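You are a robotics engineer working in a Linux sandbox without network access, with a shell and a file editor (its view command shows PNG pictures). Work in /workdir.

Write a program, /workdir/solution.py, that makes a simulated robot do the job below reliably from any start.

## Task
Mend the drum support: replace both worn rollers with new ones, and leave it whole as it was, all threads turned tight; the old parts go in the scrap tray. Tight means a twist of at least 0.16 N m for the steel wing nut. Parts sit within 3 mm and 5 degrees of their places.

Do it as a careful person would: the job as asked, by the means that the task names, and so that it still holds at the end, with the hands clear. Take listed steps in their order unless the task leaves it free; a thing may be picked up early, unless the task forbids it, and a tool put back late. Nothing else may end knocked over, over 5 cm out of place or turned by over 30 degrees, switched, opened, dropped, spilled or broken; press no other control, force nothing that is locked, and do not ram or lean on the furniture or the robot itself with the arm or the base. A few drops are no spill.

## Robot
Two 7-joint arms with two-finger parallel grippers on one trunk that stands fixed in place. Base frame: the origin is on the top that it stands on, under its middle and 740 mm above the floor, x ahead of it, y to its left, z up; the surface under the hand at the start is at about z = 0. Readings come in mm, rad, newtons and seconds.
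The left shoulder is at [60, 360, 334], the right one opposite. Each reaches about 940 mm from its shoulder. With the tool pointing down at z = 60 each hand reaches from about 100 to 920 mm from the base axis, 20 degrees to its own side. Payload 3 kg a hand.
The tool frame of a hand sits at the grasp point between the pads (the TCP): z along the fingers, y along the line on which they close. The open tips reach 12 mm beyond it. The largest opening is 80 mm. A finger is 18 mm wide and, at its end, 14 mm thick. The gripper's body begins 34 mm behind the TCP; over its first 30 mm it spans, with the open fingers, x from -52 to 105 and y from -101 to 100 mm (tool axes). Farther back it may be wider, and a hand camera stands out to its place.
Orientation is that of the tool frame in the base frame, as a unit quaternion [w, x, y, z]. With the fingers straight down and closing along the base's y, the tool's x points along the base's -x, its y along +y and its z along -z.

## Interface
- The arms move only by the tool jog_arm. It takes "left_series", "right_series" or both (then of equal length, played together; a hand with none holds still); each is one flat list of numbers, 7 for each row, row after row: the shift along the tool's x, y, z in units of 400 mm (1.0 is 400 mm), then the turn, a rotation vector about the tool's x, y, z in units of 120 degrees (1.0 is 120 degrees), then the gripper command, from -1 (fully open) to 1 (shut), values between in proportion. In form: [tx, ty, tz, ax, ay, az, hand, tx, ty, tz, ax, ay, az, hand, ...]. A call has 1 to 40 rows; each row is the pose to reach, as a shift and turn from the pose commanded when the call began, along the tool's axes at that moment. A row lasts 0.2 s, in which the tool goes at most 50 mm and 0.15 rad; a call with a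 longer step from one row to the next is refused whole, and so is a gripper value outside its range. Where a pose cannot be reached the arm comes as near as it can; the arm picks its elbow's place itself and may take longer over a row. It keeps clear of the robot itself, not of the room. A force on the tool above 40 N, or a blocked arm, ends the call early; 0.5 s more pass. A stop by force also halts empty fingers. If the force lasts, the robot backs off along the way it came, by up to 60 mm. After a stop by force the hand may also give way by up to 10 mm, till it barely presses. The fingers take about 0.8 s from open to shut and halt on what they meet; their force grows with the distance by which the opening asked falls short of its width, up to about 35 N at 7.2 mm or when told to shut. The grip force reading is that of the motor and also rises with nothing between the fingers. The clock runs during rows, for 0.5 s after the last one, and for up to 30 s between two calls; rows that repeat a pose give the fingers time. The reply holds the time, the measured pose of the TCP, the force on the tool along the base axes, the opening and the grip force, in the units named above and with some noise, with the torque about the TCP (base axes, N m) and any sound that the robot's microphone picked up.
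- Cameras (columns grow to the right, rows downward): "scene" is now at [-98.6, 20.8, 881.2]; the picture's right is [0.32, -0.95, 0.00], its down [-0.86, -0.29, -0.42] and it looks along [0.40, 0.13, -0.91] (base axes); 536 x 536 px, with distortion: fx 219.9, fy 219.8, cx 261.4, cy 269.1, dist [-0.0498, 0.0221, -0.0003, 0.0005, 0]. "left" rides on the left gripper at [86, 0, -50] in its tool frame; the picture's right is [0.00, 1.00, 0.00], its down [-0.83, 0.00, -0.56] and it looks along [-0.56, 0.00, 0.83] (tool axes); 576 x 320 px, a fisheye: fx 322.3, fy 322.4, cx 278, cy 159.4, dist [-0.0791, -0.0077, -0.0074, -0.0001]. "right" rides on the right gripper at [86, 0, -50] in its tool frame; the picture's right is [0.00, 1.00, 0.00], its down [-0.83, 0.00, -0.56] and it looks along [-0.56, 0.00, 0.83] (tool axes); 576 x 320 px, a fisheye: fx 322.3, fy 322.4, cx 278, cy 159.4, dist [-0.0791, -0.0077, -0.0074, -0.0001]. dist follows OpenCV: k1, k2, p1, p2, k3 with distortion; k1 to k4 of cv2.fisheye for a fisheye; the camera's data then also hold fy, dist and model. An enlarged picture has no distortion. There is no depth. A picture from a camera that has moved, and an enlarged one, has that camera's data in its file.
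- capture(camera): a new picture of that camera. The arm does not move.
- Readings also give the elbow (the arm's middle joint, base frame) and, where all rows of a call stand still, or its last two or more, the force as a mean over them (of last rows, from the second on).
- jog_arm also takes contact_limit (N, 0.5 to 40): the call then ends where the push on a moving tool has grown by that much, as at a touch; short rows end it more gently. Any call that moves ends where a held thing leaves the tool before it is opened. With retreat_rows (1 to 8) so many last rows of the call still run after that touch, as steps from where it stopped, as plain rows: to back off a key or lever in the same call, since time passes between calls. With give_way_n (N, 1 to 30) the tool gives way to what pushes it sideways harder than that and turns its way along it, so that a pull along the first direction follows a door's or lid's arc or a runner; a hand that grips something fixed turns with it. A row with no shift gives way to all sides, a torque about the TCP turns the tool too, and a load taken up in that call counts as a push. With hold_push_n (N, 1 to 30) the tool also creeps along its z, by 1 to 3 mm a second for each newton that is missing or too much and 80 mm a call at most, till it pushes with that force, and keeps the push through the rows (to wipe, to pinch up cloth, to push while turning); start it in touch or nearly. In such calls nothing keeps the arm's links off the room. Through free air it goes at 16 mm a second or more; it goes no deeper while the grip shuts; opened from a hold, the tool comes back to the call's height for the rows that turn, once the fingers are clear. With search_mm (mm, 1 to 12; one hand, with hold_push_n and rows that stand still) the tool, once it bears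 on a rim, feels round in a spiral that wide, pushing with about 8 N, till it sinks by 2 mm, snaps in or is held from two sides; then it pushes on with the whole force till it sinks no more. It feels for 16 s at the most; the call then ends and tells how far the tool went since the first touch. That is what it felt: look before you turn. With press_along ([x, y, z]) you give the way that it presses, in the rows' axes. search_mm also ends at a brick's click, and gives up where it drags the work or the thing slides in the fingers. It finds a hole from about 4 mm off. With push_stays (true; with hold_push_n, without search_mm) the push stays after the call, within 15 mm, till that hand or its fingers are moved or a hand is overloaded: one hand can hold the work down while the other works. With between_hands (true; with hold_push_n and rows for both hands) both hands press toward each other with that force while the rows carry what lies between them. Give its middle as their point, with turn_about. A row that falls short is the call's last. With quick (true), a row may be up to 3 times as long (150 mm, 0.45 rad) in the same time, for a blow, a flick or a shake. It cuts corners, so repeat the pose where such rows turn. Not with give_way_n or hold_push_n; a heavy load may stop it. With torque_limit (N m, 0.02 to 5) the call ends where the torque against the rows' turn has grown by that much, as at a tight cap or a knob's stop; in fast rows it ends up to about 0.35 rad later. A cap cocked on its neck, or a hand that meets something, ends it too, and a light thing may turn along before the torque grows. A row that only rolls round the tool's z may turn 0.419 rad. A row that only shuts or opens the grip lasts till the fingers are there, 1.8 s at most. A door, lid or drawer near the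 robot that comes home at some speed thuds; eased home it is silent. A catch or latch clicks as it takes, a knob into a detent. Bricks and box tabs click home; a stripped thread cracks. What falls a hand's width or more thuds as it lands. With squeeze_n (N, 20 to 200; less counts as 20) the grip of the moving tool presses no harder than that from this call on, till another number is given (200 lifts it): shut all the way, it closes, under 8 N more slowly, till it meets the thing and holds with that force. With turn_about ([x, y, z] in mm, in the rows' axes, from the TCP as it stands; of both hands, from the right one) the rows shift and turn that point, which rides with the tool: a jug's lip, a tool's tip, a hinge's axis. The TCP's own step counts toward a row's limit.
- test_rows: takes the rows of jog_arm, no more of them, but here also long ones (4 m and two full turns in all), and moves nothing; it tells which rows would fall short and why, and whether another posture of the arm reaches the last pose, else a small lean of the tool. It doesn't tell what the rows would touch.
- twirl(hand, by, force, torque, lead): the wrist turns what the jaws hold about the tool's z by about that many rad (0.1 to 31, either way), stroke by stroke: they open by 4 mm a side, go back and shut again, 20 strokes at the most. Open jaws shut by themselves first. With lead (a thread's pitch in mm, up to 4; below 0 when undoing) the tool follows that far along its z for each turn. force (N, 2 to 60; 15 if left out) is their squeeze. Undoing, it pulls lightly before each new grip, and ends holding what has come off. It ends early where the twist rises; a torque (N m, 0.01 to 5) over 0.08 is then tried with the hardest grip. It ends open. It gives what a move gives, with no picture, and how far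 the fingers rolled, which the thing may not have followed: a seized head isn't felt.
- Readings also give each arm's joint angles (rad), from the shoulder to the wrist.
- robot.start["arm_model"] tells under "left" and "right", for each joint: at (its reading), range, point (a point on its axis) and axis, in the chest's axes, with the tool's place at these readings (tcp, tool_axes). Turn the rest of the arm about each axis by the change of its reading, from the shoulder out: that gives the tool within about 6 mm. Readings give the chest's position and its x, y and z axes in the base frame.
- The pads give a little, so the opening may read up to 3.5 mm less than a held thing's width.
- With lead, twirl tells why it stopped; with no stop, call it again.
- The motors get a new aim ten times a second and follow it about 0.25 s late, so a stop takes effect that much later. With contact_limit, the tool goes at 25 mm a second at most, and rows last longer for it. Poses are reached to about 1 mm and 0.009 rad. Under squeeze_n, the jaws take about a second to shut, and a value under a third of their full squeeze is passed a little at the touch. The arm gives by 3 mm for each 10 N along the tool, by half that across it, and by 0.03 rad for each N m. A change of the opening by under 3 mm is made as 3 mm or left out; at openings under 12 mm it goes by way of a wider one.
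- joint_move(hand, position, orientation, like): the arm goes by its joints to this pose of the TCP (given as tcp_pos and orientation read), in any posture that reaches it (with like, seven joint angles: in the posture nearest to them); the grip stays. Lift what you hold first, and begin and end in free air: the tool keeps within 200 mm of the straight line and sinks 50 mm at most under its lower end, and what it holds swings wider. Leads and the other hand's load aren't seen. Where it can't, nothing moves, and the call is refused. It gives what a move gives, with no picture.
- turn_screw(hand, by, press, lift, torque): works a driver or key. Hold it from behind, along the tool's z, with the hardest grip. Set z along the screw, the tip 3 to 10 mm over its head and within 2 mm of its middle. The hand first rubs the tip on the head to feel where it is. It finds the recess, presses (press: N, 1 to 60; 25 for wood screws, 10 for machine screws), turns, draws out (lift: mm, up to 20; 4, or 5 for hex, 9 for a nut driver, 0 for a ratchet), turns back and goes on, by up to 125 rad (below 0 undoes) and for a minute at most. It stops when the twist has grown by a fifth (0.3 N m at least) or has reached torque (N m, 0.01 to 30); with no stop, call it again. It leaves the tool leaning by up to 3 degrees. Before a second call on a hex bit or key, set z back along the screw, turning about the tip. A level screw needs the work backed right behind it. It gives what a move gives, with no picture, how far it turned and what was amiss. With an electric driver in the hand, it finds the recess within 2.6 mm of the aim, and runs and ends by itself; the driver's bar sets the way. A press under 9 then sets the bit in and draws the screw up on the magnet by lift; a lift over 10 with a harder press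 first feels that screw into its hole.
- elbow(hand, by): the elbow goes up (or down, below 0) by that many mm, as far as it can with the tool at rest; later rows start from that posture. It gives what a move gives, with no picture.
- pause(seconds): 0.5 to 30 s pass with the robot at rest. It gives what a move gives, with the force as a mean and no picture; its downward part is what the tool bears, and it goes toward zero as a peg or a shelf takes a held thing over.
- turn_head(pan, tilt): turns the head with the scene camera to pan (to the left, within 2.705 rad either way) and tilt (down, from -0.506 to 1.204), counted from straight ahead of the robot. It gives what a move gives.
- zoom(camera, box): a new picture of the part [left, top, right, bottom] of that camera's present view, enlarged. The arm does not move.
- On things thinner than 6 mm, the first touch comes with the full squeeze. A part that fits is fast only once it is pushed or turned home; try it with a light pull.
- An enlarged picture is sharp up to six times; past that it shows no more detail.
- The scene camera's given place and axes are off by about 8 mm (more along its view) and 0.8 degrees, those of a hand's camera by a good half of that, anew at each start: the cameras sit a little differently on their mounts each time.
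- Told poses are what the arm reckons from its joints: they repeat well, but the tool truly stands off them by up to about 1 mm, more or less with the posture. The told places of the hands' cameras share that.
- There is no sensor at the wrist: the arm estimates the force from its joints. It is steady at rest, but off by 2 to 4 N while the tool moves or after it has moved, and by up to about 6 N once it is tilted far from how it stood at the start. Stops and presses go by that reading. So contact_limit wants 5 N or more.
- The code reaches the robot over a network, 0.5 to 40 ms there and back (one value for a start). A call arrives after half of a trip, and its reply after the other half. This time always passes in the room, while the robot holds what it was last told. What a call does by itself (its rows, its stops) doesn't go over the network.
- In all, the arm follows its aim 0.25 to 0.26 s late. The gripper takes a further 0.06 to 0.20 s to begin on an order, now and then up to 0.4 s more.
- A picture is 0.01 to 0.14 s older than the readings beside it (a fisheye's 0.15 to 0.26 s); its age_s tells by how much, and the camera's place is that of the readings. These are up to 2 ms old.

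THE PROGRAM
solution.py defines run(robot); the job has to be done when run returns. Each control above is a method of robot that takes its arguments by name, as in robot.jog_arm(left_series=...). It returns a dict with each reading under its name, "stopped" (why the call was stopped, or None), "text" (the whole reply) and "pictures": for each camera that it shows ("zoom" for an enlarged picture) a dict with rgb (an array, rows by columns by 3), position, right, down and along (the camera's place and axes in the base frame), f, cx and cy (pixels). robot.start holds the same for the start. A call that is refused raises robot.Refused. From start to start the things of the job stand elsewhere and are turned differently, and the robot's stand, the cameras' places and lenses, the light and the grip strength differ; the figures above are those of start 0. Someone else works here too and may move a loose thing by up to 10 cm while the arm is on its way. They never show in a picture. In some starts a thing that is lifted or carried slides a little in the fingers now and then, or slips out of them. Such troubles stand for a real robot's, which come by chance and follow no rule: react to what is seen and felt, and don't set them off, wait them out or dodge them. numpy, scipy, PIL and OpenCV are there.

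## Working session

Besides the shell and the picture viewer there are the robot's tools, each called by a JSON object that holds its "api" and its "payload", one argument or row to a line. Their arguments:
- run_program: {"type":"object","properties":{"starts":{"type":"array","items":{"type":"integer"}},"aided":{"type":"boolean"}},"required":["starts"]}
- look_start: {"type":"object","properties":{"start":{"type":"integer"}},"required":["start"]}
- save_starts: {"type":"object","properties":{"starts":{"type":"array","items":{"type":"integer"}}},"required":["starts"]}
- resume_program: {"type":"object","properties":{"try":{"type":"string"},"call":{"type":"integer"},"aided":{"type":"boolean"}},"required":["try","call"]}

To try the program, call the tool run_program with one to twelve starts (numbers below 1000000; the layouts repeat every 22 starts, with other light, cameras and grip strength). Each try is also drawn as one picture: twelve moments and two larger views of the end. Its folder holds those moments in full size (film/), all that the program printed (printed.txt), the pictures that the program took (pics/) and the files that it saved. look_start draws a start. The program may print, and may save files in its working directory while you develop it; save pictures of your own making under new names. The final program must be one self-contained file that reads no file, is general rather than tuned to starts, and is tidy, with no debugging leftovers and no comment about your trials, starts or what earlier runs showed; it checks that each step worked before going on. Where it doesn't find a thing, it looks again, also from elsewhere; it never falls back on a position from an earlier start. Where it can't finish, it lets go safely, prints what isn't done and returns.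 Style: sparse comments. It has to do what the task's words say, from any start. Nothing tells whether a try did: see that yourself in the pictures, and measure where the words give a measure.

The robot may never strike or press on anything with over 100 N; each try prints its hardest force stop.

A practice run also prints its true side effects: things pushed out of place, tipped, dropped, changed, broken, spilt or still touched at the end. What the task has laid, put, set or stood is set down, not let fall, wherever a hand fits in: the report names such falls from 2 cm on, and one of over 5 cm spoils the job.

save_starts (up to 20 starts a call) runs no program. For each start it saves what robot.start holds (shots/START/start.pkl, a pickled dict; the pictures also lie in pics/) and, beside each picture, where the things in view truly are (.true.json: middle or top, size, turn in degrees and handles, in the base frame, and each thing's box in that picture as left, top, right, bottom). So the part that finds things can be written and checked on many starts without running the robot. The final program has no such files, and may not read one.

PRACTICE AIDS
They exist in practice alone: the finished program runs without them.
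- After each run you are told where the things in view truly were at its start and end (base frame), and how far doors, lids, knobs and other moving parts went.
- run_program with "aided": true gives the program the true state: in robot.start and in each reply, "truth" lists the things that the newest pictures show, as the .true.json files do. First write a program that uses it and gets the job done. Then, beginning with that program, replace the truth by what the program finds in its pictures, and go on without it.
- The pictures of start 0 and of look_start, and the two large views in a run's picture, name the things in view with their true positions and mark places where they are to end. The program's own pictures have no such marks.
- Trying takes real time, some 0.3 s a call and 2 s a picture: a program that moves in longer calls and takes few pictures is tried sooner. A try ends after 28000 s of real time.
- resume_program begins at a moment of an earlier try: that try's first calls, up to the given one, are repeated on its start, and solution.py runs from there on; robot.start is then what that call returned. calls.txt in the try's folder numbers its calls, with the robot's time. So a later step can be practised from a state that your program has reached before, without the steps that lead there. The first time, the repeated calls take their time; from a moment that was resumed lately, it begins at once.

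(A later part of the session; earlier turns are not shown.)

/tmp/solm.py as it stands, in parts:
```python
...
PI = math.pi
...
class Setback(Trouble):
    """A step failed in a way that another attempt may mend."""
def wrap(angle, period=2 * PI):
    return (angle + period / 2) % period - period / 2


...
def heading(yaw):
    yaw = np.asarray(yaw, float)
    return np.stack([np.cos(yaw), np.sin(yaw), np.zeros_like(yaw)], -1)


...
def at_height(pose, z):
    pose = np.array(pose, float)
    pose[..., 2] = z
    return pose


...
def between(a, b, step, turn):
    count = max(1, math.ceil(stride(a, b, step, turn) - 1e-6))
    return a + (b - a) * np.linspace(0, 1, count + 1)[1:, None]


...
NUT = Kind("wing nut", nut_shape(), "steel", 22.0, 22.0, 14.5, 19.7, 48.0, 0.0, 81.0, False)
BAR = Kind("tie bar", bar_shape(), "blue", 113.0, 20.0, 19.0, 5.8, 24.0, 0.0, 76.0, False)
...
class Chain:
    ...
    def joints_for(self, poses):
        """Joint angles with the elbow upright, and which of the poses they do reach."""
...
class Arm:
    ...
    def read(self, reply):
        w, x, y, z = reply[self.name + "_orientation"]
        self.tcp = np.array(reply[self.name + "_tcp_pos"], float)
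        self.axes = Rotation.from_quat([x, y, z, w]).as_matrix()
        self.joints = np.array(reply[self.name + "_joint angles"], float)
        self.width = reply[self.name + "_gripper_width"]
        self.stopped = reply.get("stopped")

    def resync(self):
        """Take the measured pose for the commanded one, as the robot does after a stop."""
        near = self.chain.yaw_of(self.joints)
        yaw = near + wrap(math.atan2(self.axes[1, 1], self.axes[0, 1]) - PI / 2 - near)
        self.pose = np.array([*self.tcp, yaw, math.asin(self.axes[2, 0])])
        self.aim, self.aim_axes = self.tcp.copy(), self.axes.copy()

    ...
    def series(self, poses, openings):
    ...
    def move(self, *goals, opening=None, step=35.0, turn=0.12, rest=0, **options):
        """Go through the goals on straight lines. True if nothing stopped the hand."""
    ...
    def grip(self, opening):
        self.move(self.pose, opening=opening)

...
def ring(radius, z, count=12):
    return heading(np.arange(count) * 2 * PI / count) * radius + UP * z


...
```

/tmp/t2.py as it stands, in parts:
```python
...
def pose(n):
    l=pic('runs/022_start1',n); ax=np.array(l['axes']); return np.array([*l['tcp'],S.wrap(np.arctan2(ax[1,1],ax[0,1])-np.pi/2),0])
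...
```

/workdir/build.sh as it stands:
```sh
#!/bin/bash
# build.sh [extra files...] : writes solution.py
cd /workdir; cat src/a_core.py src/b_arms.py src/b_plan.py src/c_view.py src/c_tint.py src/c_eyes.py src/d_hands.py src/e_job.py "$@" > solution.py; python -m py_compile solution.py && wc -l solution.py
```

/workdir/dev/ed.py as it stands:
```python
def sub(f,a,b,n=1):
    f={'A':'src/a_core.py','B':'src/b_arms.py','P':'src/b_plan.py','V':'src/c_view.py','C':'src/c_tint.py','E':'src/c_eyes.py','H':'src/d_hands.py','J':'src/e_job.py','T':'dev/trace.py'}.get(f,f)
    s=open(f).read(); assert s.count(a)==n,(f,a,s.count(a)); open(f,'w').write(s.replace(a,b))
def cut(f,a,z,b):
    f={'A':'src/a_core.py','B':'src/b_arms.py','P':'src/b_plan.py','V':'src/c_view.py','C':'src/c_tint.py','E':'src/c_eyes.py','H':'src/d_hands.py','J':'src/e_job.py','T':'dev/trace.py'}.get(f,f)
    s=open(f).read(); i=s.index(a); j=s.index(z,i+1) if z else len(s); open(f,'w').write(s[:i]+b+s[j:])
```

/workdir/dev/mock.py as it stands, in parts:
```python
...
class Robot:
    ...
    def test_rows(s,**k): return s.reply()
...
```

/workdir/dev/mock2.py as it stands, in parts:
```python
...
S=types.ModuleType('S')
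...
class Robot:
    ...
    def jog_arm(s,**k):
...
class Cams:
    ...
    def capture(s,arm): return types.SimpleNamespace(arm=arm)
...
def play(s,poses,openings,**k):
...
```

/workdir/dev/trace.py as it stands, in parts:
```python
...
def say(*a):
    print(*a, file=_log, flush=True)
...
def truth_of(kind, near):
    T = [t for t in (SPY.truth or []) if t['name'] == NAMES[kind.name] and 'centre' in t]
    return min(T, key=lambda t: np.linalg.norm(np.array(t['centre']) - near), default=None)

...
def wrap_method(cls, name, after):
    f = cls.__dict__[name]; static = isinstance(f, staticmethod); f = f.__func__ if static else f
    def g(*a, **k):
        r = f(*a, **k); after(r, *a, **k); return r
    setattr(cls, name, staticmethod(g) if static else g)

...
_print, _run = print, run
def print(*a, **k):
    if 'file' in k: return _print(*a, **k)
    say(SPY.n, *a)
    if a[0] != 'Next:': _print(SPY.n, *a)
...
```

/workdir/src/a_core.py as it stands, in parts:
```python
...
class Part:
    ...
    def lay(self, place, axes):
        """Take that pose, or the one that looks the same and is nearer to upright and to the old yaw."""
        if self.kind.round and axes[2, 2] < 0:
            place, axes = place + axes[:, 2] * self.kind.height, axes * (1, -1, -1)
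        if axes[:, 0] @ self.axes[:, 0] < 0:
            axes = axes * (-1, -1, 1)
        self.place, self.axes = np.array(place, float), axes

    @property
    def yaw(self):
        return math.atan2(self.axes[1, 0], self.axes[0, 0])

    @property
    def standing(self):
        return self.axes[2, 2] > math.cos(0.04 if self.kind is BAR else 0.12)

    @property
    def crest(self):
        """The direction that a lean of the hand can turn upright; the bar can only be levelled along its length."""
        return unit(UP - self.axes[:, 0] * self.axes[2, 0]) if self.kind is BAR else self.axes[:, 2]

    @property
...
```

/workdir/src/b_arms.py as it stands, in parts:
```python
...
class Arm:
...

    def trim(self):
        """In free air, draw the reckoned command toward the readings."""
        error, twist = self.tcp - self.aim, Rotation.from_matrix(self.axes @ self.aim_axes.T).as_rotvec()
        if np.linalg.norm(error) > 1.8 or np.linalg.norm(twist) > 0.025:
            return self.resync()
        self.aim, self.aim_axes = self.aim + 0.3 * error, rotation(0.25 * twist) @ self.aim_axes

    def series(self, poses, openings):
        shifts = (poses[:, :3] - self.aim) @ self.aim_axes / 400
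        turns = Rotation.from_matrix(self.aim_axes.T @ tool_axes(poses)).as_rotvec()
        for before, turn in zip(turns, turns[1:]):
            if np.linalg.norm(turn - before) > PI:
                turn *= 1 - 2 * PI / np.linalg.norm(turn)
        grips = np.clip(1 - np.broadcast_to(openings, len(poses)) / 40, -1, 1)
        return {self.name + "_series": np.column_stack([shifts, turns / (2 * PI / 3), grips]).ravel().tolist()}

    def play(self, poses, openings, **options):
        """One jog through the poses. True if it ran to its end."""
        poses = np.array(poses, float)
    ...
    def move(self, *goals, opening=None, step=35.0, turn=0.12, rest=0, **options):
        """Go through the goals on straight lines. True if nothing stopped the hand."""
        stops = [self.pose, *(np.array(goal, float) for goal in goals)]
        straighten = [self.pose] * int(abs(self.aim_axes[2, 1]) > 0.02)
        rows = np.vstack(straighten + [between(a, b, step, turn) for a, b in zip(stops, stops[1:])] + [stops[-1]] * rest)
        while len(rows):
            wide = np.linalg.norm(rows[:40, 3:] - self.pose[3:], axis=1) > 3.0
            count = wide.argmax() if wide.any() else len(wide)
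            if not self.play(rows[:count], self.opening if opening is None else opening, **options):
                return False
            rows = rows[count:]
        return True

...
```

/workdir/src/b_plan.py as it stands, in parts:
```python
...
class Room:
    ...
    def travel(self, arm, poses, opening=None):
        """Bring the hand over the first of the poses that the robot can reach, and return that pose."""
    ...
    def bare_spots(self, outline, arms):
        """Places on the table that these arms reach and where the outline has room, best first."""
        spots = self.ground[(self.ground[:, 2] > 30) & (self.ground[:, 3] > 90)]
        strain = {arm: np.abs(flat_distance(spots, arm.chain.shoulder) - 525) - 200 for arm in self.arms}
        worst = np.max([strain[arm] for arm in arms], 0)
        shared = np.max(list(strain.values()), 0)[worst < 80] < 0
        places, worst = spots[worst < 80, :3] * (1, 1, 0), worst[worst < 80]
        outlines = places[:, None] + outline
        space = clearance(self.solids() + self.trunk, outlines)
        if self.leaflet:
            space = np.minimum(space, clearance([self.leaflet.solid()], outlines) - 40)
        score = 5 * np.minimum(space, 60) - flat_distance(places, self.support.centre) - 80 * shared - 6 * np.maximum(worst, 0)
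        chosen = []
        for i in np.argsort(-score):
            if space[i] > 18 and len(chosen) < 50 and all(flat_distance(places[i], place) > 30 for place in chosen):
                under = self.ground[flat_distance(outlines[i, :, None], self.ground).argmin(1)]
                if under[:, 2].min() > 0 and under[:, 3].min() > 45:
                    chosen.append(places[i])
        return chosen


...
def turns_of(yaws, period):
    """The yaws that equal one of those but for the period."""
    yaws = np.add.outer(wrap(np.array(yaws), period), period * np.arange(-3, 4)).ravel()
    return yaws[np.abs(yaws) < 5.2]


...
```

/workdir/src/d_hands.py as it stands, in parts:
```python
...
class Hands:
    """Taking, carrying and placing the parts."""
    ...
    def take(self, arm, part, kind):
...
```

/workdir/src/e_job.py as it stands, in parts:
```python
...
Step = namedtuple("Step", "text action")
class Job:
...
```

{"api": "run_program", "payload": {
  "starts": [14,18,19,21],
  "aided": true
}}

```text
start 14: the program ran to its end; ended at 432 s after 254 calls; force stops 0; side effects: none; picture: runs/032_start14/film.png
truly, at the start (base frame, mm): new roller middle [173.0, 204.0, 15.0], turned -4.0 degrees; spacer sleeve middle [315.0, 360.0, 67.0], turned -90.0 degrees; new roller middle [405.0, -191.0, 15.0], turned 85.0 degrees; spacer sleeve middle [315.0, 180.0, 67.0], turned -90.0 degrees; tie bar middle [315.0, 270.0, 86.0], turned -90.0 degrees; idler pulley middle [360.0, 270.0, 37.0], turned -90.0 degrees; steel wing nut middle [315.0, 360.0, 92.0], turned -90.0 degrees; steel wing nut middle [315.0, 180.0, 92.0], turned -90.0 degrees; pulley clip middle [360.0, 270.0, 52.0], turned -90.0 degrees; worn roller middle [315.0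, 360.0, 43.0], turned -90.0 degrees; worn roller middle [315.0, 180.0, 43.0], turned -90.0 degrees; drum scrap top [437.0, 561.0, 4.0], turned -81.0 degrees; drum support leaflet middle [609.0, 195.0, 133.0], turned -97.0 degrees; scrap tray middle [437.0, 561.0, 18.0], turned -81.0 degrees
truly, at the end (base frame, mm): new roller middle [173.0, 204.0, 15.0], turned -4.0 degrees; spacer sleeve middle [315.0, 360.0, 67.0], turned -90.0 degrees; new roller middle [405.0, -191.0, 15.0], turned 85.0 degrees; spacer sleeve middle [315.0, 180.0, 67.0], turned -90.0 degrees; tie bar middle [174.0, -85.0, 10.0], turned -101.0 degrees; idler pulley middle [360.0, 270.0, 37.0], turned -90.0 degrees; steel wing nut middle [200.0, 95.0, 11.0], turned -46.0 degrees; steel wing nut middle [233.0, 256.0, 11.0], turned 164.0 degrees; pulley clip middle [360.0, 270.0, 52.0], turned -90.0 degrees; worn roller middle [315.0, 360.0, 43.0], turned -90.0 degrees; worn roller middle [315.0, 180.0, 43.0], turned -90.0 degrees; drum scrap top [437.0, 561.0, 4.0], turned -81.0 degrees
223 Setback: flip
250 The drum support is mended.

start 18: the program ran to its end; ended at 401 s after 231 calls; force stops 1, the hardest at 40 N; side effects: none; picture: runs/032_start18/film.png
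truly, at the start (base frame, mm): new roller middle [163.0, 191.0, 15.0], turned -131.0 degrees; spacer sleeve middle [407.0, 244.0, 67.0], turned -135.0 degrees; new roller middle [164.0, -25.0, 15.0], turned 148.0 degrees; spacer sleeve middle [279.0, 117.0, 67.0], turned -135.0 degrees; tie bar middle [343.0, 180.0, 86.0], turned -135.0 degrees; idler pulley middle [375.0, 148.0, 37.0], turned -135.0 degrees; steel wing nut middle [407.0, 244.0, 92.0], turned -135.0 degrees; steel wing nut middle [279.0, 117.0, 92.0], turned -135.0 degrees; pulley clip middle [375.0, 148.0, 52.0], turned -135.0 degrees; worn roller middle [407.0, 244.0, 43.0], turned -135.0 degrees; worn roller middle [279.0, 117.0, 43.0], turned -135.0 degrees; drum scrap top [527.0, 429.0, 4.0], turned -99.0 degrees; drum support leaflet middle [594.0, 62.0, 133.0], turned -122.0 degrees; scrap tray middle [527.0, 429.0, 18.0], turned -99.0 degrees
truly, at the end (base frame, mm): new roller middle [163.0, 191.0, 15.0], turned -131.0 degrees; spacer sleeve middle [407.0, 244.0, 67.0], turned -135.0 degrees; new roller middle [164.0, -25.0, 15.0], turned 148.0 degrees; spacer sleeve middle [279.0, 117.0, 67.0], turned -135.0 degrees; tie bar middle [405.0, 535.0, 10.0], turned -138.0 degrees; idler pulley middle [375.0, 148.0, 37.0], turned -135.0 degrees; steel wing nut middle [376.0, 384.0, 11.0], turned 134.0 degrees; steel wing nut middle [249.0, -96.0, 11.0], turned -62.0 degrees; pulley clip middle [375.0, 148.0, 52.0], turned -135.0 degrees; worn roller middle [407.0, 244.0, 43.0], turned -135.0 degrees; worn roller middle [279.0, 117.0, 43.0], turned -135.0 degrees; drum scrap top [527.0, 429.0, 4.0], turned -99.0 degrees
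206 Setback: flip
229 The drum support is mended.

start 19: the program ran to its end; ended at 387 s after 225 calls; force stops 0; side effects: none; picture: runs/032_start19/film.png
truly, at the start (base frame, mm): new roller middle [145.0, 79.0, 15.0], turned 96.0 degrees; spacer sleeve middle [407.0, 244.0, 67.0], turned -135.0 degrees; new roller middle [270.0, -87.0, 15.0], turned -70.0 degrees; spacer sleeve middle [279.0, 117.0, 67.0], turned -135.0 degrees; tie bar middle [343.0, 180.0, 86.0], turned -135.0 degrees; idler pulley middle [375.0, 148.0, 37.0], turned -135.0 degrees; steel wing nut middle [407.0, 244.0, 92.0], turned -135.0 degrees; steel wing nut middle [279.0, 117.0, 92.0], turned -135.0 degrees; pulley clip middle [375.0, 148.0, 52.0], turned -135.0 degrees; worn roller middle [407.0, 244.0, 43.0], turned -135.0 degrees; worn roller middle [279.0, 117.0, 43.0], turned -135.0 degrees; drum scrap top [598.0, 429.0, 4.0], turned -141.0 degrees; drum support leaflet middle [632.0, 41.0, 133.0], turned -119.0 degrees; scrap tray middle [598.0, 429.0, 18.0], turned -141.0 degrees
truly, at the end (base frame, mm): new roller middle [145.0, 79.0, 15.0], turned 96.0 degrees; spacer sleeve middle [407.0, 244.0, 67.0], turned -135.0 degrees; new roller middle [270.0, -87.0, 15.0], turned -70.0 degrees; spacer sleeve middle [279.0, 117.0, 67.0], turned -135.0 degrees; tie bar middle [545.0, 551.0, 10.0], turned -135.0 degrees; idler pulley middle [375.0, 148.0, 37.0], turned -135.0 degrees; steel wing nut middle [392.0, 385.0, 11.0], turned -136.0 degrees; steel wing nut middle [376.0, 480.0, 11.0], turned -61.0 degrees; pulley clip middle [375.0, 148.0, 52.0], turned -135.0 degrees; worn roller middle [407.0, 244.0, 43.0], turned -135.0 degrees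; worn roller middle [279.0, 117.0, 43.0], turned -135.0 degrees; drum scrap top [598.0, 429.0, 4.0], turned -141.0 degrees
205 Setback: flip
223 The drum support is mended.

start 21: the program ran to its end; ended at 387 s after 225 calls; force stops 0; side effects: none; picture: runs/032_start21/film.png
truly, at the start (base frame, mm): new roller middle [308.0, -332.0, 15.0], turned 139.0 degrees; spacer sleeve middle [322.0, -159.0, 67.0], turned -45.0 degrees; new roller middle [615.0, -396.0, 15.0], turned 85.0 degrees; spacer sleeve middle [449.0, -286.0, 67.0], turned -45.0 degrees; tie bar middle [385.0, -223.0, 86.0], turned -45.0 degrees; idler pulley middle [417.0, -191.0, 37.0], turned -45.0 degrees; steel wing nut middle [322.0, -159.0, 92.0], turned -45.0 degrees; steel wing nut middle [449.0, -286.0, 92.0], turned -45.0 degrees; pulley clip middle [417.0, -191.0, 52.0], turned -45.0 degrees; worn roller middle [322.0, -159.0, 43.0], turned -45.0 degrees; worn roller middle [449.0, -286.0, 43.0], turned -45.0 degrees; drum scrap top [200.0, -1.0, 4.0], turned -9.0 degrees; drum support leaflet middle [669.0, -113.0, 133.0], turned -55.0 degrees
truly, at the end (base frame, mm): new roller middle [308.0, -332.0, 15.0], turned 139.0 degrees; spacer sleeve middle [322.0, -159.0, 67.0], turned -45.0 degrees; new roller middle [615.0, -396.0, 15.0], turned 85.0 degrees; spacer sleeve middle [449.0, -286.0, 67.0], turned -45.0 degrees; tie bar middle [439.0, -532.0, 10.0], turned -43.0 degrees; idler pulley middle [417.0, -191.0, 37.0], turned -45.0 degrees; steel wing nut middle [393.0, -416.0, 11.0], turned -83.0 degrees; steel wing nut middle [489.0, -417.0, 11.0], turned -46.0 degrees; pulley clip middle [417.0, -191.0, 52.0], turned -45.0 degrees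; worn roller middle [322.0, -159.0, 43.0], turned -45.0 degrees; worn roller middle [449.0, -286.0, 43.0], turned -45.0 degrees; drum scrap top [200.0, -1.0, 4.0], turned -9.0 degrees
202 Setback: flip
223 The drum support is mended.
```

```bash
cd /workdir && python dev/rep.py 032; grep -B12 -A3 " stop " runs/032_start18/trace.txt | cut -c1-200
```

```text
== runs/032_start14 {'cal': 0.68, 'tray': 0.62} 
    test 10 right hand would fall short: row 4, 5 (row 4: the arm would meet the other arm; short by 3.0 mm and 0.0 rad; no clear posture reaches the last pose from here; i
    test 11 right hand would fall short: row 4, 5 (row 4: the arm would meet the other arm; short by 3.0 mm and 0.0 rad; no clear posture reaches the last pose from here; i
    test 120 right hand would fall short: row 5 (row 5: the arm would meet the robot's body; short by 89.0 mm and 0.0 rad; no clear posture reaches the last pose from here;
    test 121 right hand would fall short: row 5 (row 5: the arm would meet the robot's body; short by 89.0 mm and 0.0 rad; no clear posture reaches the last pose from here;
    test 123 right hand would fall short: row 1, 2 (row 1: the arm would meet the other arm; short by 10.0 mm and 0.035 rad; no clear posture reaches the last pose from here
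    test 124 right hand would fall short: row 2, 3 (row 2: the arm would meet the other arm; short by 9.0 mm and 0.052 rad; no clear posture reaches the last pose from here;
    test 196 right hand would fall short: row 4 (row 4: the arm would meet the robot's body; short by 89.0 mm and 0.0 rad; no clear posture reaches the last pose from here;
    test 197 right hand would fall short: row 5 (row 5: the arm would meet the robot's body; short by 89.0 mm and 0.0 rad; no clear posture reaches the last pose from here;
    test 199 right hand would fall short: row 2, 3 (row 2: the arm would meet the other arm; short by 11.0 mm and 0.017 rad; no clear posture reaches the last pose from here
    test 200 right hand would fall short: row 3, 4 (row 3: the arm would meet the other arm; short by 6.0 mm and 0.07 rad; no clear posture reaches the last pose from here;
    SOUND 223 heard: thud
    FLIP 223
    223 Setback: flip
    223 Next: find the tie bar
    inspect 250 True [174.6, -85.4, 10.0] tilt 0 err [0.6, -0.4, 0.0] true tilt 0 post None
== runs/032_start18 {'cal': 0.69, 'tray': 0.59} 
    stop 116 stopped in row 20 (left hand): the force on the tool passed its limit at 40 N (the readings are from after the stop); the commanded pose is now the me
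    SOUND 206 heard: thud
    FLIP 206
    206 Setback: flip
    206 Next: find the tie bar
    inspect 229 True [404.4, 534.0, 10.0] tilt 0 err [-0.6, -1.0, 0.0] true tilt 0 post None
== runs/032_start19 {'cal': 0.72, 'tray': 0.69} 
    SOUND 205 heard: thud
    FLIP 205
    205 Setback: flip
    205 Next: find the tie bar
    inspect 223 True [546.0, 551.0, 10.0] tilt 0 err [1.0, -0.0, 0.0] true tilt 0 post None
== runs/032_start21 {'cal': 0.69, 'tray': 0.6} 
    SOUND 202 heard: thud
    FLIP 202
    202 Setback: flip
    202 Next: find the tie bar
    inspect 223 True [439.3, -531.8, 10.0] tilt 0 err [0.3, 0.2, 0.0] true tilt 0 post None
  calibrate 30 [343.4, 180.0, 0.0] [-0.8, 5.3, 3.5] [-0.26, -0.32, -0.17] 0.75
  nut yaws [-0.1, 0.0]
  locate blue 0.92 [343.0, 180.0] 224
  locate red 0.96 [523.0, 427.0] 82
  locate -table 0.97 [514.0, 107.0] 238
  locate black 1.0 [162.0, -26.0] 0
  locate black 1.0 [162.0, 190.0] 0
  calibrate 47 [342.4, 179.4, 0.0] [-3.9, 0.3, 3.8] [-0.09, -0.43, 0.08] 0.69
  nut yaws [0.1, -0.0]
  tray 51 True 0.59 [526.1, 426.8] 80.9
51 Next: take off the wing nut
  closed 56 left [406.1, 242.98, 95.5, 1.18, 0.0] 19.5
  stop 116 stopped in row 20 (left hand): the force on the tool passed its limit at 40 N (the readings are from after the stop); the commanded pose is now the me
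  lower 116 1.7
119 Next: take off the wing nut
  closed 125 left [278.72, 115.79, 95.5, -1.97, 0.0] 19.5
```

```bash
cd /workdir && sed -n 108,120p runs/032_start18/calls.txt; cat > dev/e15.py <<'E'
def experiment(robot):
    arm = Arm(robot, 'left'); arm.opening = 0
    _print(robot.start['text'])
    _print(truth_of(NUT, arm.tcp) if robot.capture(camera='left') else 0)
    z = arm.pose[2]
    for k in range(3):
        r = robot.jog_arm(**arm.series(between(arm.pose, at_height(arm.pose, z - 41), 2, 0.1), 0), contact_limit=5)
        _print(r['text'][:700].replace('\n', ' / '))
        arm.read(r); arm.resync(); arm.move(at_height(arm.pose, z), rest=2)
E
./build.sh dev/trace.py dev/e15.py
```

```text
108 182.2 s jog_arm
109 182.9 s jog_arm
110 184.1 s jog_arm
111 185.6 s jog_arm
112 185.8 s test_rows
113 189.9 s jog_arm
114 190.0 s capture
115 191.7 s jog_arm
116 196.2 s jog_arm
117 196.9 s jog_arm
118 198.0 s jog_arm
119 200.0 s jog_arm
120 200.8 s elbow
2202 solution.py
```

{"api": "resume_program", "payload": {
  "try": "032_start18",
  "call": 115,
  "aided": true
}}

```text
start 18: the program ran to its end; ended at 208 s after 7 calls; force stops 1, the hardest at 40 N; side effects: drum nut is still touched; picture: runs/033_start18/film.png
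truly, at the start (base frame, mm): new roller middle [163.0, 191.0, 15.0], turned -131.0 degrees; spacer sleeve middle [407.0, 244.0, 67.0], turned -135.0 degrees; new roller middle [164.0, -25.0, 15.0], turned 148.0 degrees; spacer sleeve middle [279.0, 117.0, 67.0], turned -135.0 degrees; tie bar middle [343.0, 180.0, 86.0], turned -135.0 degrees; idler pulley middle [375.0, 148.0, 37.0], turned -135.0 degrees; steel wing nut middle [407.0, 244.0, 92.0], turned -135.0 degrees; steel wing nut middle [279.0, 117.0, 92.0], turned -135.0 degrees; pulley clip middle [375.0, 148.0, 52.0], turned -135.0 degrees; worn roller middle [407.0, 244.0, 43.0], turned -135.0 degrees; worn roller middle [279.0, 117.0, 43.0], turned -135.0 degrees; drum scrap top [527.0, 429.0, 4.0], turned -99.0 degrees; drum support leaflet middle [594.0, 62.0, 133.0], turned -122.0 degrees; scrap tray middle [527.0, 429.0, 18.0], turned -99.0 degrees
truly, at the end (base frame, mm): new roller middle [163.0, 191.0, 15.0], turned -131.0 degrees; spacer sleeve middle [407.0, 244.0, 67.0], turned -135.0 degrees; new roller middle [164.0, -25.0, 15.0], turned 148.0 degrees; tie bar middle [343.0, 180.0, 86.0], turned -135.0 degrees; idler pulley middle [375.0, 148.0, 37.0], turned -135.0 degrees; steel wing nut middle [376.0, 383.0, 46.0], turned 134.0 degrees; steel wing nut middle [279.0, 117.0, 92.0], turned -135.0 degrees; pulley clip middle [375.0, 148.0, 52.0], turned -135.0 degrees; worn roller middle [407.0, 244.0, 43.0], turned -135.0 degrees; worn roller middle [279.0, 117.0, 43.0], turned -135.0 degrees; drum scrap top [527.0, 429.0, 4.0], turned -99.0 degrees; scrap tray middle [527.0, 429.0, 18.0], turned -99.0 degrees; drum support leaflet middle [594.0, 62.0, 133.0], turned -122.0 degrees
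f: [4.014, -3.491]
chest position: [-0.1, 0.0, 334.2]
chest axes: [[1.0, 0.0, 0.0], [0.0, 1.0, 0.0], [0.0, 0.0, 1.0]]
head pan, tilt: [0.438, 1.096]
{'name': 'steel wing nut', 'centre': [376.0, 384.0, 47.0], 'size': [43.0, 22.0, 22.0], 'yaw': 134.0, 'tilt': 0, 'foot_top_z': [36.0, 58.0]}
clock: 196.3 / left_tcp_pos: [376.0, 383.2, 16.1] / left_orientation: [0.001, 0.209, 0.978, 0.001] / left_force: [-2.1, 1.9, -0.1] / left_wrist_torque: [-0.38, -0.14, 0.05] / left_gripper_width: 19.5 / left_grip_force: 42.7 / left_joint angles: [-0.033, 0.307, 0.096, 2.883, 0.536, -0.058, -0.897] / left_elbow: [234.1, 358.2, 610.1] / right_tcp_pos: [392.9, -207.5, 500.4] / right_orientation: [0.0, -0.216, 0.976, 0.001] / right_force: [0.5, -0.6, 0.4] / right_wrist_torque: [-0.02, 0.19, -0.04] / right_gripper_width: 80.0 / right_grip_force: 0.0 / right_joint angles: [0.742, -0.616, -0.222, 2.21, -0.126, 1.536, 0.129] / right_elbow: [-14.1, -451.7, 637.9] / left joints allow a turn about the tool's z of: [4.014, -3.491] / chest 
clock: 201.8 / left_tcp_pos: [376.4, 383.1, 17.8] / left_orientation: [0.0, 0.209, 0.978, -0.002] / left_force: [1.1, 1.3, -1.9] / left_wrist_torque: [-0.22, 0.02, 0.13] / left_gripper_width: 19.5 / left_grip_force: 42.5 / left_joint angles: [-0.017, 0.3, 0.087, 2.88, 0.565, -0.042, -0.92] / left_elbow: [232.0, 356.2, 612.2] / right_tcp_pos: [392.8, -207.6, 500.6] / right_orientation: [0.001, -0.216, 0.976, 0.001] / right_force: [0.3, -0.9, 0.7] / right_wrist_torque: [0.17, 0.15, 0.01] / right_gripper_width: 80.0 / right_grip_force: 0.0 / right_joint angles: [0.742, -0.616, -0.222, 2.21, -0.126, 1.536, 0.129] / right_elbow: [-14.1, -451.7, 637.9] / left joints allow a turn about the tool's z of: [4.014, -3.491] / chest positio
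clock: 207.2 / left_tcp_pos: [376.7, 383.1, 16.2] / left_orientation: [-0.001, 0.209, 0.978, -0.002] / left_force: [-0.4, 2.2, -1.2] / left_wrist_torque: [-0.23, -0.18, 0.08] / left_gripper_width: 19.5 / left_grip_force: 43.0 / left_joint angles: [-0.019, 0.307, 0.091, 2.875, 0.578, -0.044, -0.93] / left_elbow: [234.0, 355.9, 610.1] / right_tcp_pos: [392.9, -207.5, 500.4] / right_orientation: [0.0, -0.216, 0.976, 0.001] / right_force: [0.6, -1.3, 0.3] / right_wrist_torque: [0.23, 0.19, 0.1] / right_gripper_width: 80.0 / right_grip_force: 0.1 / right_joint angles: [0.74, -0.616, -0.222, 2.21, -0.126, 1.536, 0.129] / right_elbow: [-14.1, -451.7, 637.9] / left joints allow a turn about the tool's z of: [4.014, -3.491] / chest pos
```

```bash
cd /workdir && PYTHONPATH=dev python - <<'E'
from ed import *
sub('P','arm.chain.shoulder) - 525) - 200 for arm','arm.chain.shoulder) - 550) - 175 for arm')
import sys; sys.path.insert(0,'dev')
from mock2 import *
a=S.Arm(Robot(0),'left')
for d in (300,320,340,375,400,450): print(d,[round(float(a.chain.joints_for(np.array([[60+d,360,z,0,0]]))[0][0][5]),2) for z in (15,50,95,135)])
E
cat > dev/flip2.py <<'E'

# ================================================================ practice: lay the bar on its side on purpose
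_set_down, _flips = Hands.set_down, []
def _flipping(self, arm, pose, floor, opening):
    part = arm.load
    _set_down(self, arm, pose, floor, opening)
    if part.kind is BAR and not _flips:
        _flips.append(1)
        # push the rib over with one finger while the other keeps the flange from sliding
        for sign in (1, -1):
            yaw = pose[3]; side = heading(yaw + PI / 2) * sign
            arm.move(at_height(pose, 135), opening=24); arm.move(at_height(pose, 19), step=10); arm.grip(0); arm.move(at_height(pose, 125), step=10, rest=2)
            angles = sign * np.linspace(0, FLIP, 17)[1:]
            rows = [[0, 0, 0, a / 2.0944, 0, 0, 1] for a in angles]
            series = {arm.name + '_series': np.ravel(rows).tolist()}
            text = arm.robot.test_rows(**series)['text']
            if 'fall short' not in text:
                arm.move(at_height(pose, 150), rest=1)
                rows += [[0, 0, 0, angles[-1] / 2.0944, 0, 0, -1]] * 6 + [[0, 0, 0, a / 2.0944, 0, 0, -1] for a in angles[::-1][1:]] + [[0, 0, 0, 0, 0, 0, -1]]
                arm.read(arm.robot.jog_arm(**{arm.name + '_series': np.ravel(rows).tolist()})); arm.resync(); arm.opening = 80
                say('  FLIP', SPY.n); part.lost = True
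                raise Setback('flip')
            arm.move(at_height(pose, 19), step=10); arm.grip(24)
        arm.move(at_height(pose, 135))
FLIP = 1.9
Hands.set_down = _flipping
wrap_method(Hands, 'tip_back', lambda r, *a: say('  tip_back', SPY.n, r))
_steps = Job.steps
def _until_sleeves(self):
    for step in _steps(self):
        if step.text == 'take off the sleeve': return
        yield step
Job.steps = _until_sleeves
_prepare = Job.prepare
E
cat > dev/e16.py <<'E'
def experiment(robot):
    """From a state with the bar lying free: stand it on its side by pinching its flange, and leave it so."""
    arm = Arm(robot, 'left'); arm.opening = arm.width
    def bar():
        robot.capture(camera='left'); t = truth_of(BAR, arm.tcp); _print(SPY.n, t, arm.width); return t
    t = bar(); c = np.array(t['centre'], float); yaw = arm.pose[3] + wrap(math.radians(t['yaw']) - arm.pose[3], PI)
    side = heading(yaw + PI / 2)
    P = lambda s, z: np.array([*(c + side * s)[:2], z, yaw, 0])
    arm.move(P(0, 135), opening=50); arm.move(P(0, 60))
    # one pad on the rib's top, the other low against the flange
    for tilt in (0.6,):
        arm.move(P(0, 19), opening=24, step=10); arm.grip(0); arm.move(P(0, 120), step=10, rest=1)
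        def roll(a, z, w):
            shift = (np.array([*arm.aim[:2], z]) - arm.aim) @ arm.aim_axes / 400
            n = 16
            rows = [[*(shift * k / n), a * k / n / 2.0944, 0, 0, 1 - w / 40] for k in range(1, n + 1)]
            r = robot.jog_arm(**{arm.name + '_series': np.ravel(rows).tolist()}); arm.read(r); arm.aim, arm.aim_axes = arm.tcp.copy(), arm.axes.copy(); _print(r['stopped'], 'reach' in r['text'])
        roll(0.9, 110, 0); bar()
E
echo
```

```text
Traceback (most recent call last):
  File "<stdin>", line 4, in <module>
  File "/workdir/dev/mock2.py", line 9, in <module>
    open('/tmp/solm.py','w').write(src); exec(compile(src,'/tmp/solm.py','exec'),S.__dict__)
                                         ~~~~^^^^^^^^^^^^^^^^^^^^^^^^^^^^^^^^^^^^^^^^^^^^^^^
  File "/tmp/solm.py", line 12, in <module>
    import cv2
ModuleNotFoundError: No module named 'cv2'
```

```bash
cd /workdir && grep -n "550) - 175" src/b_plan.py; rm dev/e16.py; python - <<'E'
import sys; sys.path.insert(0,'dev')
from mock2 import *
a=S.Arm(Robot(0),'left')
for d in (300,320,340,375,400,450): print(d,[round(float(a.chain.joints_for(np.array([[60+d,360,z,0,0]]))[0][0][5]),2) for z in (15,50,95,135)])
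E
cat > dev/flip.py <<'E'

# ================================================================ practice: let go of the bar sideways on purpose
_flips, _tips = [], []
def _flip(job, part):
    arm = job.worker
    job.hands.take(arm, part, BAR)
    spot = job.room.bare_spots(ring(120, 5), [arm])[0]
    for yaw in turns_of([job.room.support.yaw], PI):
        try: job.room.travel(arm, np.array([[*spot[:2], 190, yaw, 0]]))
        except OutOfReach: continue
        for sign in (1, -1):
            angles = sign * np.linspace(0, [2.1, 1.9, 2.3, 2.0][len(_flips) % 4], 17)[1:]
            rows = [[0, 0, 0, a / 2.0944, 0, 0, 1] for a in angles] + [[0, 0, 0, angles[-1] / 2.0944, 0, 0, -1]] * 5 + [[0, 0, 0, a / 2.0944, 0, 0, -1] for a in angles[::-1][1:]] + [[0, 0, 0, 0, 0, 0, -1]]
            series = {arm.name + '_series': np.ravel(rows).tolist()}
            if 'fall short' not in arm.robot.test_rows(**series)['text']:
                arm.read(arm.robot.jog_arm(**series)); arm.resync(); arm.opening = 80
                _flips.append(1); say('  FLIP', SPY.n); arm.load = None; part.place, part.lost = arm.tcp * (1, 1, 0), True
                return
    _flips.append(0); raise Setback('no flip')
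wrap_method(Hands, 'tip_back', lambda r, *a: (_tips.append(r), say('  tip_back', SPY.n, r)))
_steps = Job.steps
def _until_sleeves(self):
    for step in _steps(self):
        if step.text == 'take off the sleeve':
            if len(_flips) < 6 and sum(_tips) < 2: yield Step('flip', partial(_flip, self, self.room.parts[2]))
            return
        yield step
Job.steps = _until_sleeves
E
./build.sh dev/trace.py dev/flip.py
```

```text
150:        strain = {arm: np.abs(flat_distance(spots, arm.chain.shoulder) - 550) - 175 for arm in self.arms}
300 [-0.11, 0.03, 0.23, 0.42]
320 [-0.07, 0.06, 0.24, 0.41]
340 [-0.02, 0.09, 0.26, 0.42]
375 [0.05, 0.15, 0.29, 0.43]
400 [0.09, 0.19, 0.32, 0.45]
450 [0.19, 0.27, 0.38, 0.49]
2221 solution.py
```

{"api": "run_program", "payload": {
  "starts": [19,21],
  "aided": true
}}

```text
start 19: the program ran to its end; ended at 376 s after 264 calls; force stops 0; side effects: none; picture: runs/034_start19/film.png
truly, at the start (base frame, mm): new roller middle [145.0, 79.0, 15.0], turned 96.0 degrees; spacer sleeve middle [407.0, 244.0, 67.0], turned -135.0 degrees; new roller middle [270.0, -87.0, 15.0], turned -70.0 degrees; spacer sleeve middle [279.0, 117.0, 67.0], turned -135.0 degrees; tie bar middle [343.0, 180.0, 86.0], turned -135.0 degrees; idler pulley middle [375.0, 148.0, 37.0], turned -135.0 degrees; steel wing nut middle [407.0, 244.0, 92.0], turned -135.0 degrees; steel wing nut middle [279.0, 117.0, 92.0], turned -135.0 degrees; pulley clip middle [375.0, 148.0, 52.0], turned -135.0 degrees; worn roller middle [407.0, 244.0, 43.0], turned -135.0 degrees; worn roller middle [279.0, 117.0, 43.0], turned -135.0 degrees; drum scrap top [598.0, 429.0, 4.0], turned -141.0 degrees; drum support leaflet middle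 [632.0, 41.0, 133.0], turned -119.0 degrees; scrap tray middle [598.0, 429.0, 18.0], turned -141.0 degrees
truly, at the end (base frame, mm): new roller middle [145.0, 79.0, 15.0], turned 96.0 degrees; spacer sleeve middle [407.0, 244.0, 67.0], turned -135.0 degrees; new roller middle [270.0, -87.0, 15.0], turned -70.0 degrees; spacer sleeve middle [279.0, 117.0, 67.0], turned -135.0 degrees; tie bar middle [372.0, 598.0, 8.0], turned -132.0 degrees; idler pulley middle [375.0, 148.0, 37.0], turned -135.0 degrees; steel wing nut middle [440.0, 369.0, 11.0], turned -167.0 degrees; steel wing nut middle [169.0, -32.0, 11.0], turned -76.0 degrees; pulley clip middle [375.0, 148.0, 52.0], turned -135.0 degrees; worn roller middle [407.0, 244.0, 43.0], turned -135.0 degrees; worn roller middle [279.0, 117.0, 43.0], turned -135.0 degrees; drum scrap top [598.0, 429.0, 4.0], turned -141.0 degrees; scrap tray middle [598.0, 429.0, 18.0], turned -141.0 degrees
222 Setback: the left arm refused a move: row 1 steps farther than a row can; nothing moved
225 Setback: the left arm refused a move: row 1 steps farther than a row can; nothing moved
228 Setback: the left arm refused a move: row 1 steps farther than a row can; nothing moved
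231 Setback: the left arm refused a move: row 1 steps farther than a row can; nothing moved
234 Setback: the left arm refused a move: row 1 steps farther than a row can; nothing moved
237 Setback: the left arm refused a move: row 1 steps farther than a row can; nothing moved
240 Setback: the left arm refused a move: row 1 steps farther than a row can; nothing moved
243 Setback: the left arm refused a move: row 1 steps farther than a row can; nothing moved
246 Setback: the left arm refused a move: row 1 steps farther than a row can; nothing moved
249 Setback: the left arm refused a move: row 1 steps farther than a row can; nothing moved
252 Setback: the left arm refused a move: row 1 steps farther than a row can; nothing moved
255 Setback: the left arm refused a move: row 1 steps farther than a row can; nothing moved
258 Setback: the left arm refused a move: row 1 steps farther than a row can; nothing moved
261 Setback: the left arm refused a move: row 1 steps farther than a row can; nothing moved
261 Stopped: too much has gone wrong.
261 Not done: find the tie bar; flip
264 While withdrawing: the left arm refused a move: row 1 steps farther than a row can; nothing moved

start 21: the program ran to its end; ended at 378 s after 254 calls; force stops 0; side effects: drum tie is still touched; drum scrap is still touched; picture: runs/034_start21/film.png
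truly, at the start (base frame, mm): new roller middle [308.0, -332.0, 15.0], turned 139.0 degrees; spacer sleeve middle [322.0, -159.0, 67.0], turned -45.0 degrees; new roller middle [615.0, -396.0, 15.0], turned 85.0 degrees; spacer sleeve middle [449.0, -286.0, 67.0], turned -45.0 degrees; tie bar middle [385.0, -223.0, 86.0], turned -45.0 degrees; idler pulley middle [417.0, -191.0, 37.0], turned -45.0 degrees; steel wing nut middle [322.0, -159.0, 92.0], turned -45.0 degrees; steel wing nut middle [449.0, -286.0, 92.0], turned -45.0 degrees; pulley clip middle [417.0, -191.0, 52.0], turned -45.0 degrees; worn roller middle [322.0, -159.0, 43.0], turned -45.0 degrees; worn roller middle [449.0, -286.0, 43.0], turned -45.0 degrees; drum scrap top [200.0, -1.0, 4.0], turned -9.0 degrees; drum support leaflet middle [669.0, -113.0, 133.0], turned -55.0 degrees
truly, at the end (base frame, mm): new roller middle [308.0, -332.0, 15.0], turned 139.0 degrees; new roller middle [615.0, -396.0, 15.0], turned 85.0 degrees; tie bar middle [360.0, 226.0, 163.0], turned -45.0 degrees; idler pulley middle [417.0, -191.0, 37.0], turned -45.0 degrees; steel wing nut middle [441.0, -432.0, 11.0], turned -68.0 degrees; steel wing nut middle [537.0, -480.0, 11.0], turned -31.0 degrees; pulley clip middle [417.0, -191.0, 52.0], turned -45.0 degrees; worn roller middle [322.0, -159.0, 43.0], turned -45.0 degrees; worn roller middle [449.0, -286.0, 43.0], turned -45.0 degrees; drum scrap top [201.0, -1.0, 6.0], turned -9.0 degrees; scrap tray middle [201.0, 0.0, 19.0], turned -9.0 degrees
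226 Setback: the right arm refused a move: row 1 steps farther than a row can; nothing moved
228 Setback: the right arm refused a move: row 1 steps farther than a row can; nothing moved
230 Setback: the right arm refused a move: row 1 steps farther than a row can; nothing moved
232 Setback: the right arm refused a move: row 1 steps farther than a row can; nothing moved
234 Setback: the right arm refused a move: row 1 steps farther than a row can; nothing moved
236 Setback: the right arm refused a move: row 1 steps farther than a row can; nothing moved
238 Setback: the right arm refused a move: row 1 steps farther than a row can; nothing moved
240 Setback: the right arm refused a move: row 1 steps farther than a row can; nothing moved
242 Setback: the right arm refused a move: row 1 steps farther than a row can; nothing moved
244 Setback: the right arm refused a move: row 1 steps farther than a row can; nothing moved
246 Setback: the right arm refused a move: row 1 steps farther than a row can; nothing moved
248 Setback: the right arm refused a move: row 1 steps farther than a row can; nothing moved
250 Setback: the right arm refused a move: row 1 steps farther than a row can; nothing moved
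252 Setback: the right arm refused a move: row 1 steps farther than a row can; nothing moved
252 Stopped: too much has gone wrong.
252 Not done: find the tie bar; flip
254 While withdrawing: the right arm refused a move: row 1 steps farther than a row can; nothing moved
```

```bash
cd /workdir && python dev/rep.py 034 | grep -v " test "
```

```text
== runs/034_start19 {'cal': 0.73, 'tray': 0.67, 'spot': 0.71} 
    stop 219 stopped in row 5 (left hand): the held thing left the tool; the commanded pose is now the measured one
    SOUND 219 heard: thud
    FLIP 219
    219 Next: find the tie bar
    REFUSED 222 jog_arm row 1 steps farther than a row can; nothing moved
    222 Setback: the left arm refused a move: row 1 steps farther than a row can; nothing moved
    222 Next: find the tie bar
    REFUSED 225 jog_arm row 1 steps farther than a row can; nothing moved
    225 Setback: the left arm refused a move: row 1 steps farther than a row can; nothing moved
    225 Next: find the tie bar
    REFUSED 228 jog_arm row 1 steps farther than a row can; nothing moved
    228 Setback: the left arm refused a move: row 1 steps farther than a row can; nothing moved
    228 Next: find the tie bar
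    REFUSED 231 jog_arm row 1 steps farther than a row can; nothing moved
    231 Setback: the left arm refused a move: row 1 steps farther than a row can; nothing moved
    231 Next: find the tie bar
    REFUSED 234 jog_arm row 1 steps farther than a row can; nothing moved
    234 Setback: the left arm refused a move: row 1 steps farther than a row can; nothing moved
    234 Next: find the tie bar
    REFUSED 237 jog_arm row 1 steps farther than a row can; nothing moved
    237 Setback: the left arm refused a move: row 1 steps farther than a row can; nothing moved
    237 Next: find the tie bar
    REFUSED 240 jog_arm row 1 steps farther than a row can; nothing moved
    240 Setback: the left arm refused a move: row 1 steps farther than a row can; nothing moved
    240 Next: find the tie bar
    REFUSED 243 jog_arm row 1 steps farther than a row can; nothing moved
    243 Setback: the left arm refused a move: row 1 steps farther than a row can; nothing moved
    243 Next: find the tie bar
    REFUSED 246 jog_arm row 1 steps farther than a row can; nothing moved
    246 Setback: the left arm refused a move: row 1 steps farther than a row can; nothing moved
    246 Next: find the tie bar
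    REFUSED 249 jog_arm row 1 steps farther than a row can; nothing moved
    249 Setback: the left arm refused a move: row 1 steps farther than a row can; nothing moved
    249 Next: find the tie bar
    REFUSED 252 jog_arm row 1 steps farther than a row can; nothing moved
    252 Setback: the left arm refused a move: row 1 steps farther than a row can; nothing moved
    252 Next: find the tie bar
    REFUSED 255 jog_arm row 1 steps farther than a row can; nothing moved
    255 Setback: the left arm refused a move: row 1 steps farther than a row can; nothing moved
    255 Next: find the tie bar
    REFUSED 258 jog_arm row 1 steps farther than a row can; nothing moved
    258 Setback: the left arm refused a move: row 1 steps farther than a row can; nothing moved
    258 Next: find the tie bar
    REFUSED 261 jog_arm row 1 steps farther than a row can; nothing moved
    261 Setback: the left arm refused a move: row 1 steps farther than a row can; nothing moved
    261 Stopped: too much has gone wrong.
    261 Not done: find the tie bar; flip
    REFUSED 264 jog_arm row 1 steps farther than a row can; nothing moved
    264 While withdrawing: the left arm refused a move: row 1 steps farther than a row can; nothing moved
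== runs/034_start21 {'cal': 0.69, 'tray': 0.59, 'spot': 0.65} 
    stop 224 stopped in row 17 (right hand): the arm was blocked (hand on something outside); the commanded pose is now the measured one
    FLIP 224
    224 Next: find the tie bar
    REFUSED 226 jog_arm row 1 steps farther than a row can; nothing moved
    226 Setback: the right arm refused a move: row 1 steps farther than a row can; nothing moved
    226 Next: find the tie bar
    REFUSED 228 jog_arm row 1 steps farther than a row can; nothing moved
    228 Setback: the right arm refused a move: row 1 steps farther than a row can; nothing moved
    228 Next: find the tie bar
    REFUSED 230 jog_arm row 1 steps farther than a row can; nothing moved
    230 Setback: the right arm refused a move: row 1 steps farther than a row can; nothing moved
    230 Next: find the tie bar
    REFUSED 232 jog_arm row 1 steps farther than a row can; nothing moved
    232 Setback: the right arm refused a move: row 1 steps farther than a row can; nothing moved
    232 Next: find the tie bar
    REFUSED 234 jog_arm row 1 steps farther than a row can; nothing moved
    234 Setback: the right arm refused a move: row 1 steps farther than a row can; nothing moved
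    234 Next: find the tie bar
    REFUSED 236 jog_arm row 1 steps farther than a row can; nothing moved
    236 Setback: the right arm refused a move: row 1 steps farther than a row can; nothing moved
    236 Next: find the tie bar
    REFUSED 238 jog_arm row 1 steps farther than a row can; nothing moved
    238 Setback: the right arm refused a move: row 1 steps farther than a row can; nothing moved
    238 Next: find the tie bar
    REFUSED 240 jog_arm row 1 steps farther than a row can; nothing moved
    240 Setback: the right arm refused a move: row 1 steps farther than a row can; nothing moved
    240 Next: find the tie bar
    REFUSED 242 jog_arm row 1 steps farther than a row can; nothing moved
    242 Setback: the right arm refused a move: row 1 steps farther than a row can; nothing moved
    242 Next: find the tie bar
    REFUSED 244 jog_arm row 1 steps farther than a row can; nothing moved
    244 Setback: the right arm refused a move: row 1 steps farther than a row can; nothing moved
    244 Next: find the tie bar
    REFUSED 246 jog_arm row 1 steps farther than a row can; nothing moved
    246 Setback: the right arm refused a move: row 1 steps farther than a row can; nothing moved
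    246 Next: find the tie bar
    REFUSED 248 jog_arm row 1 steps farther than a row can; nothing moved
    248 Setback: the right arm refused a move: row 1 steps farther than a row can; nothing moved
    248 Next: find the tie bar
    REFUSED 250 jog_arm row 1 steps farther than a row can; nothing moved
    250 Setback: the right arm refused a move: row 1 steps farther than a row can; nothing moved
    250 Next: find the tie bar
    REFUSED 252 jog_arm row 1 steps farther than a row can; nothing moved
    252 Setback: the right arm refused a move: row 1 steps farther than a row can; nothing moved
    252 Stopped: too much has gone wrong.
    252 Not done: find the tie bar; flip
    REFUSED 254 jog_arm row 1 steps farther than a row can; nothing moved
    254 While withdrawing: the right arm refused a move: row 1 steps farther than a row can; nothing moved
```

```bash
cd /workdir && PYTHONPATH=dev python - <<'E'
from ed import *
sub('B','''        grips = np.clip(1 - np.broadcast_to(openings, len(poses)) / 40, -1, 1)
        return {self.name + "_series": np.column_stack([shifts, turns / (2 * PI / 3), grips]).ravel().tolist()}
''','''        grips = np.clip(1 - np.broadcast_to(openings, len(poses)) / 40, -1, 1)
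        rows = np.column_stack([shifts, turns / (2 * PI / 3), grips])
        lead = np.linspace(rows[0] * (np.arange(7) == 6), rows[0], 2 + int(self.tilt / 0.04))[1:-1]
        return {self.name + "_series": np.vstack([lead, rows]).ravel().tolist()}
''')
sub('B','''    def trim(self):''','''    @property
    def tilt(self):
        """A sideways tilt, which only a stop can leave and no pose expresses."""
        return abs(self.aim_axes[2, 1])

    def trim(self):''')
sub('B','''        straighten = [self.pose] * int(abs(self.aim_axes[2, 1]) > 0.02)
        rows = np.vstack(straighten + [between''','''        if self.tilt > 0.025 and not self.play([self.pose], self.opening):
            return False
        rows = np.vstack([between''')
sub('dev/flip.py','''                arm.read(arm.robot.jog_arm(**series)); arm.resync(); arm.opening = 80
''','''                arm.read(arm.robot.jog_arm(**series)); arm.resync(); arm.opening = 80; arm.load = None; arm.grip(80)
''')
E
./build.sh dev/trace.py dev/flip.py
```

```text
2229 solution.py
```

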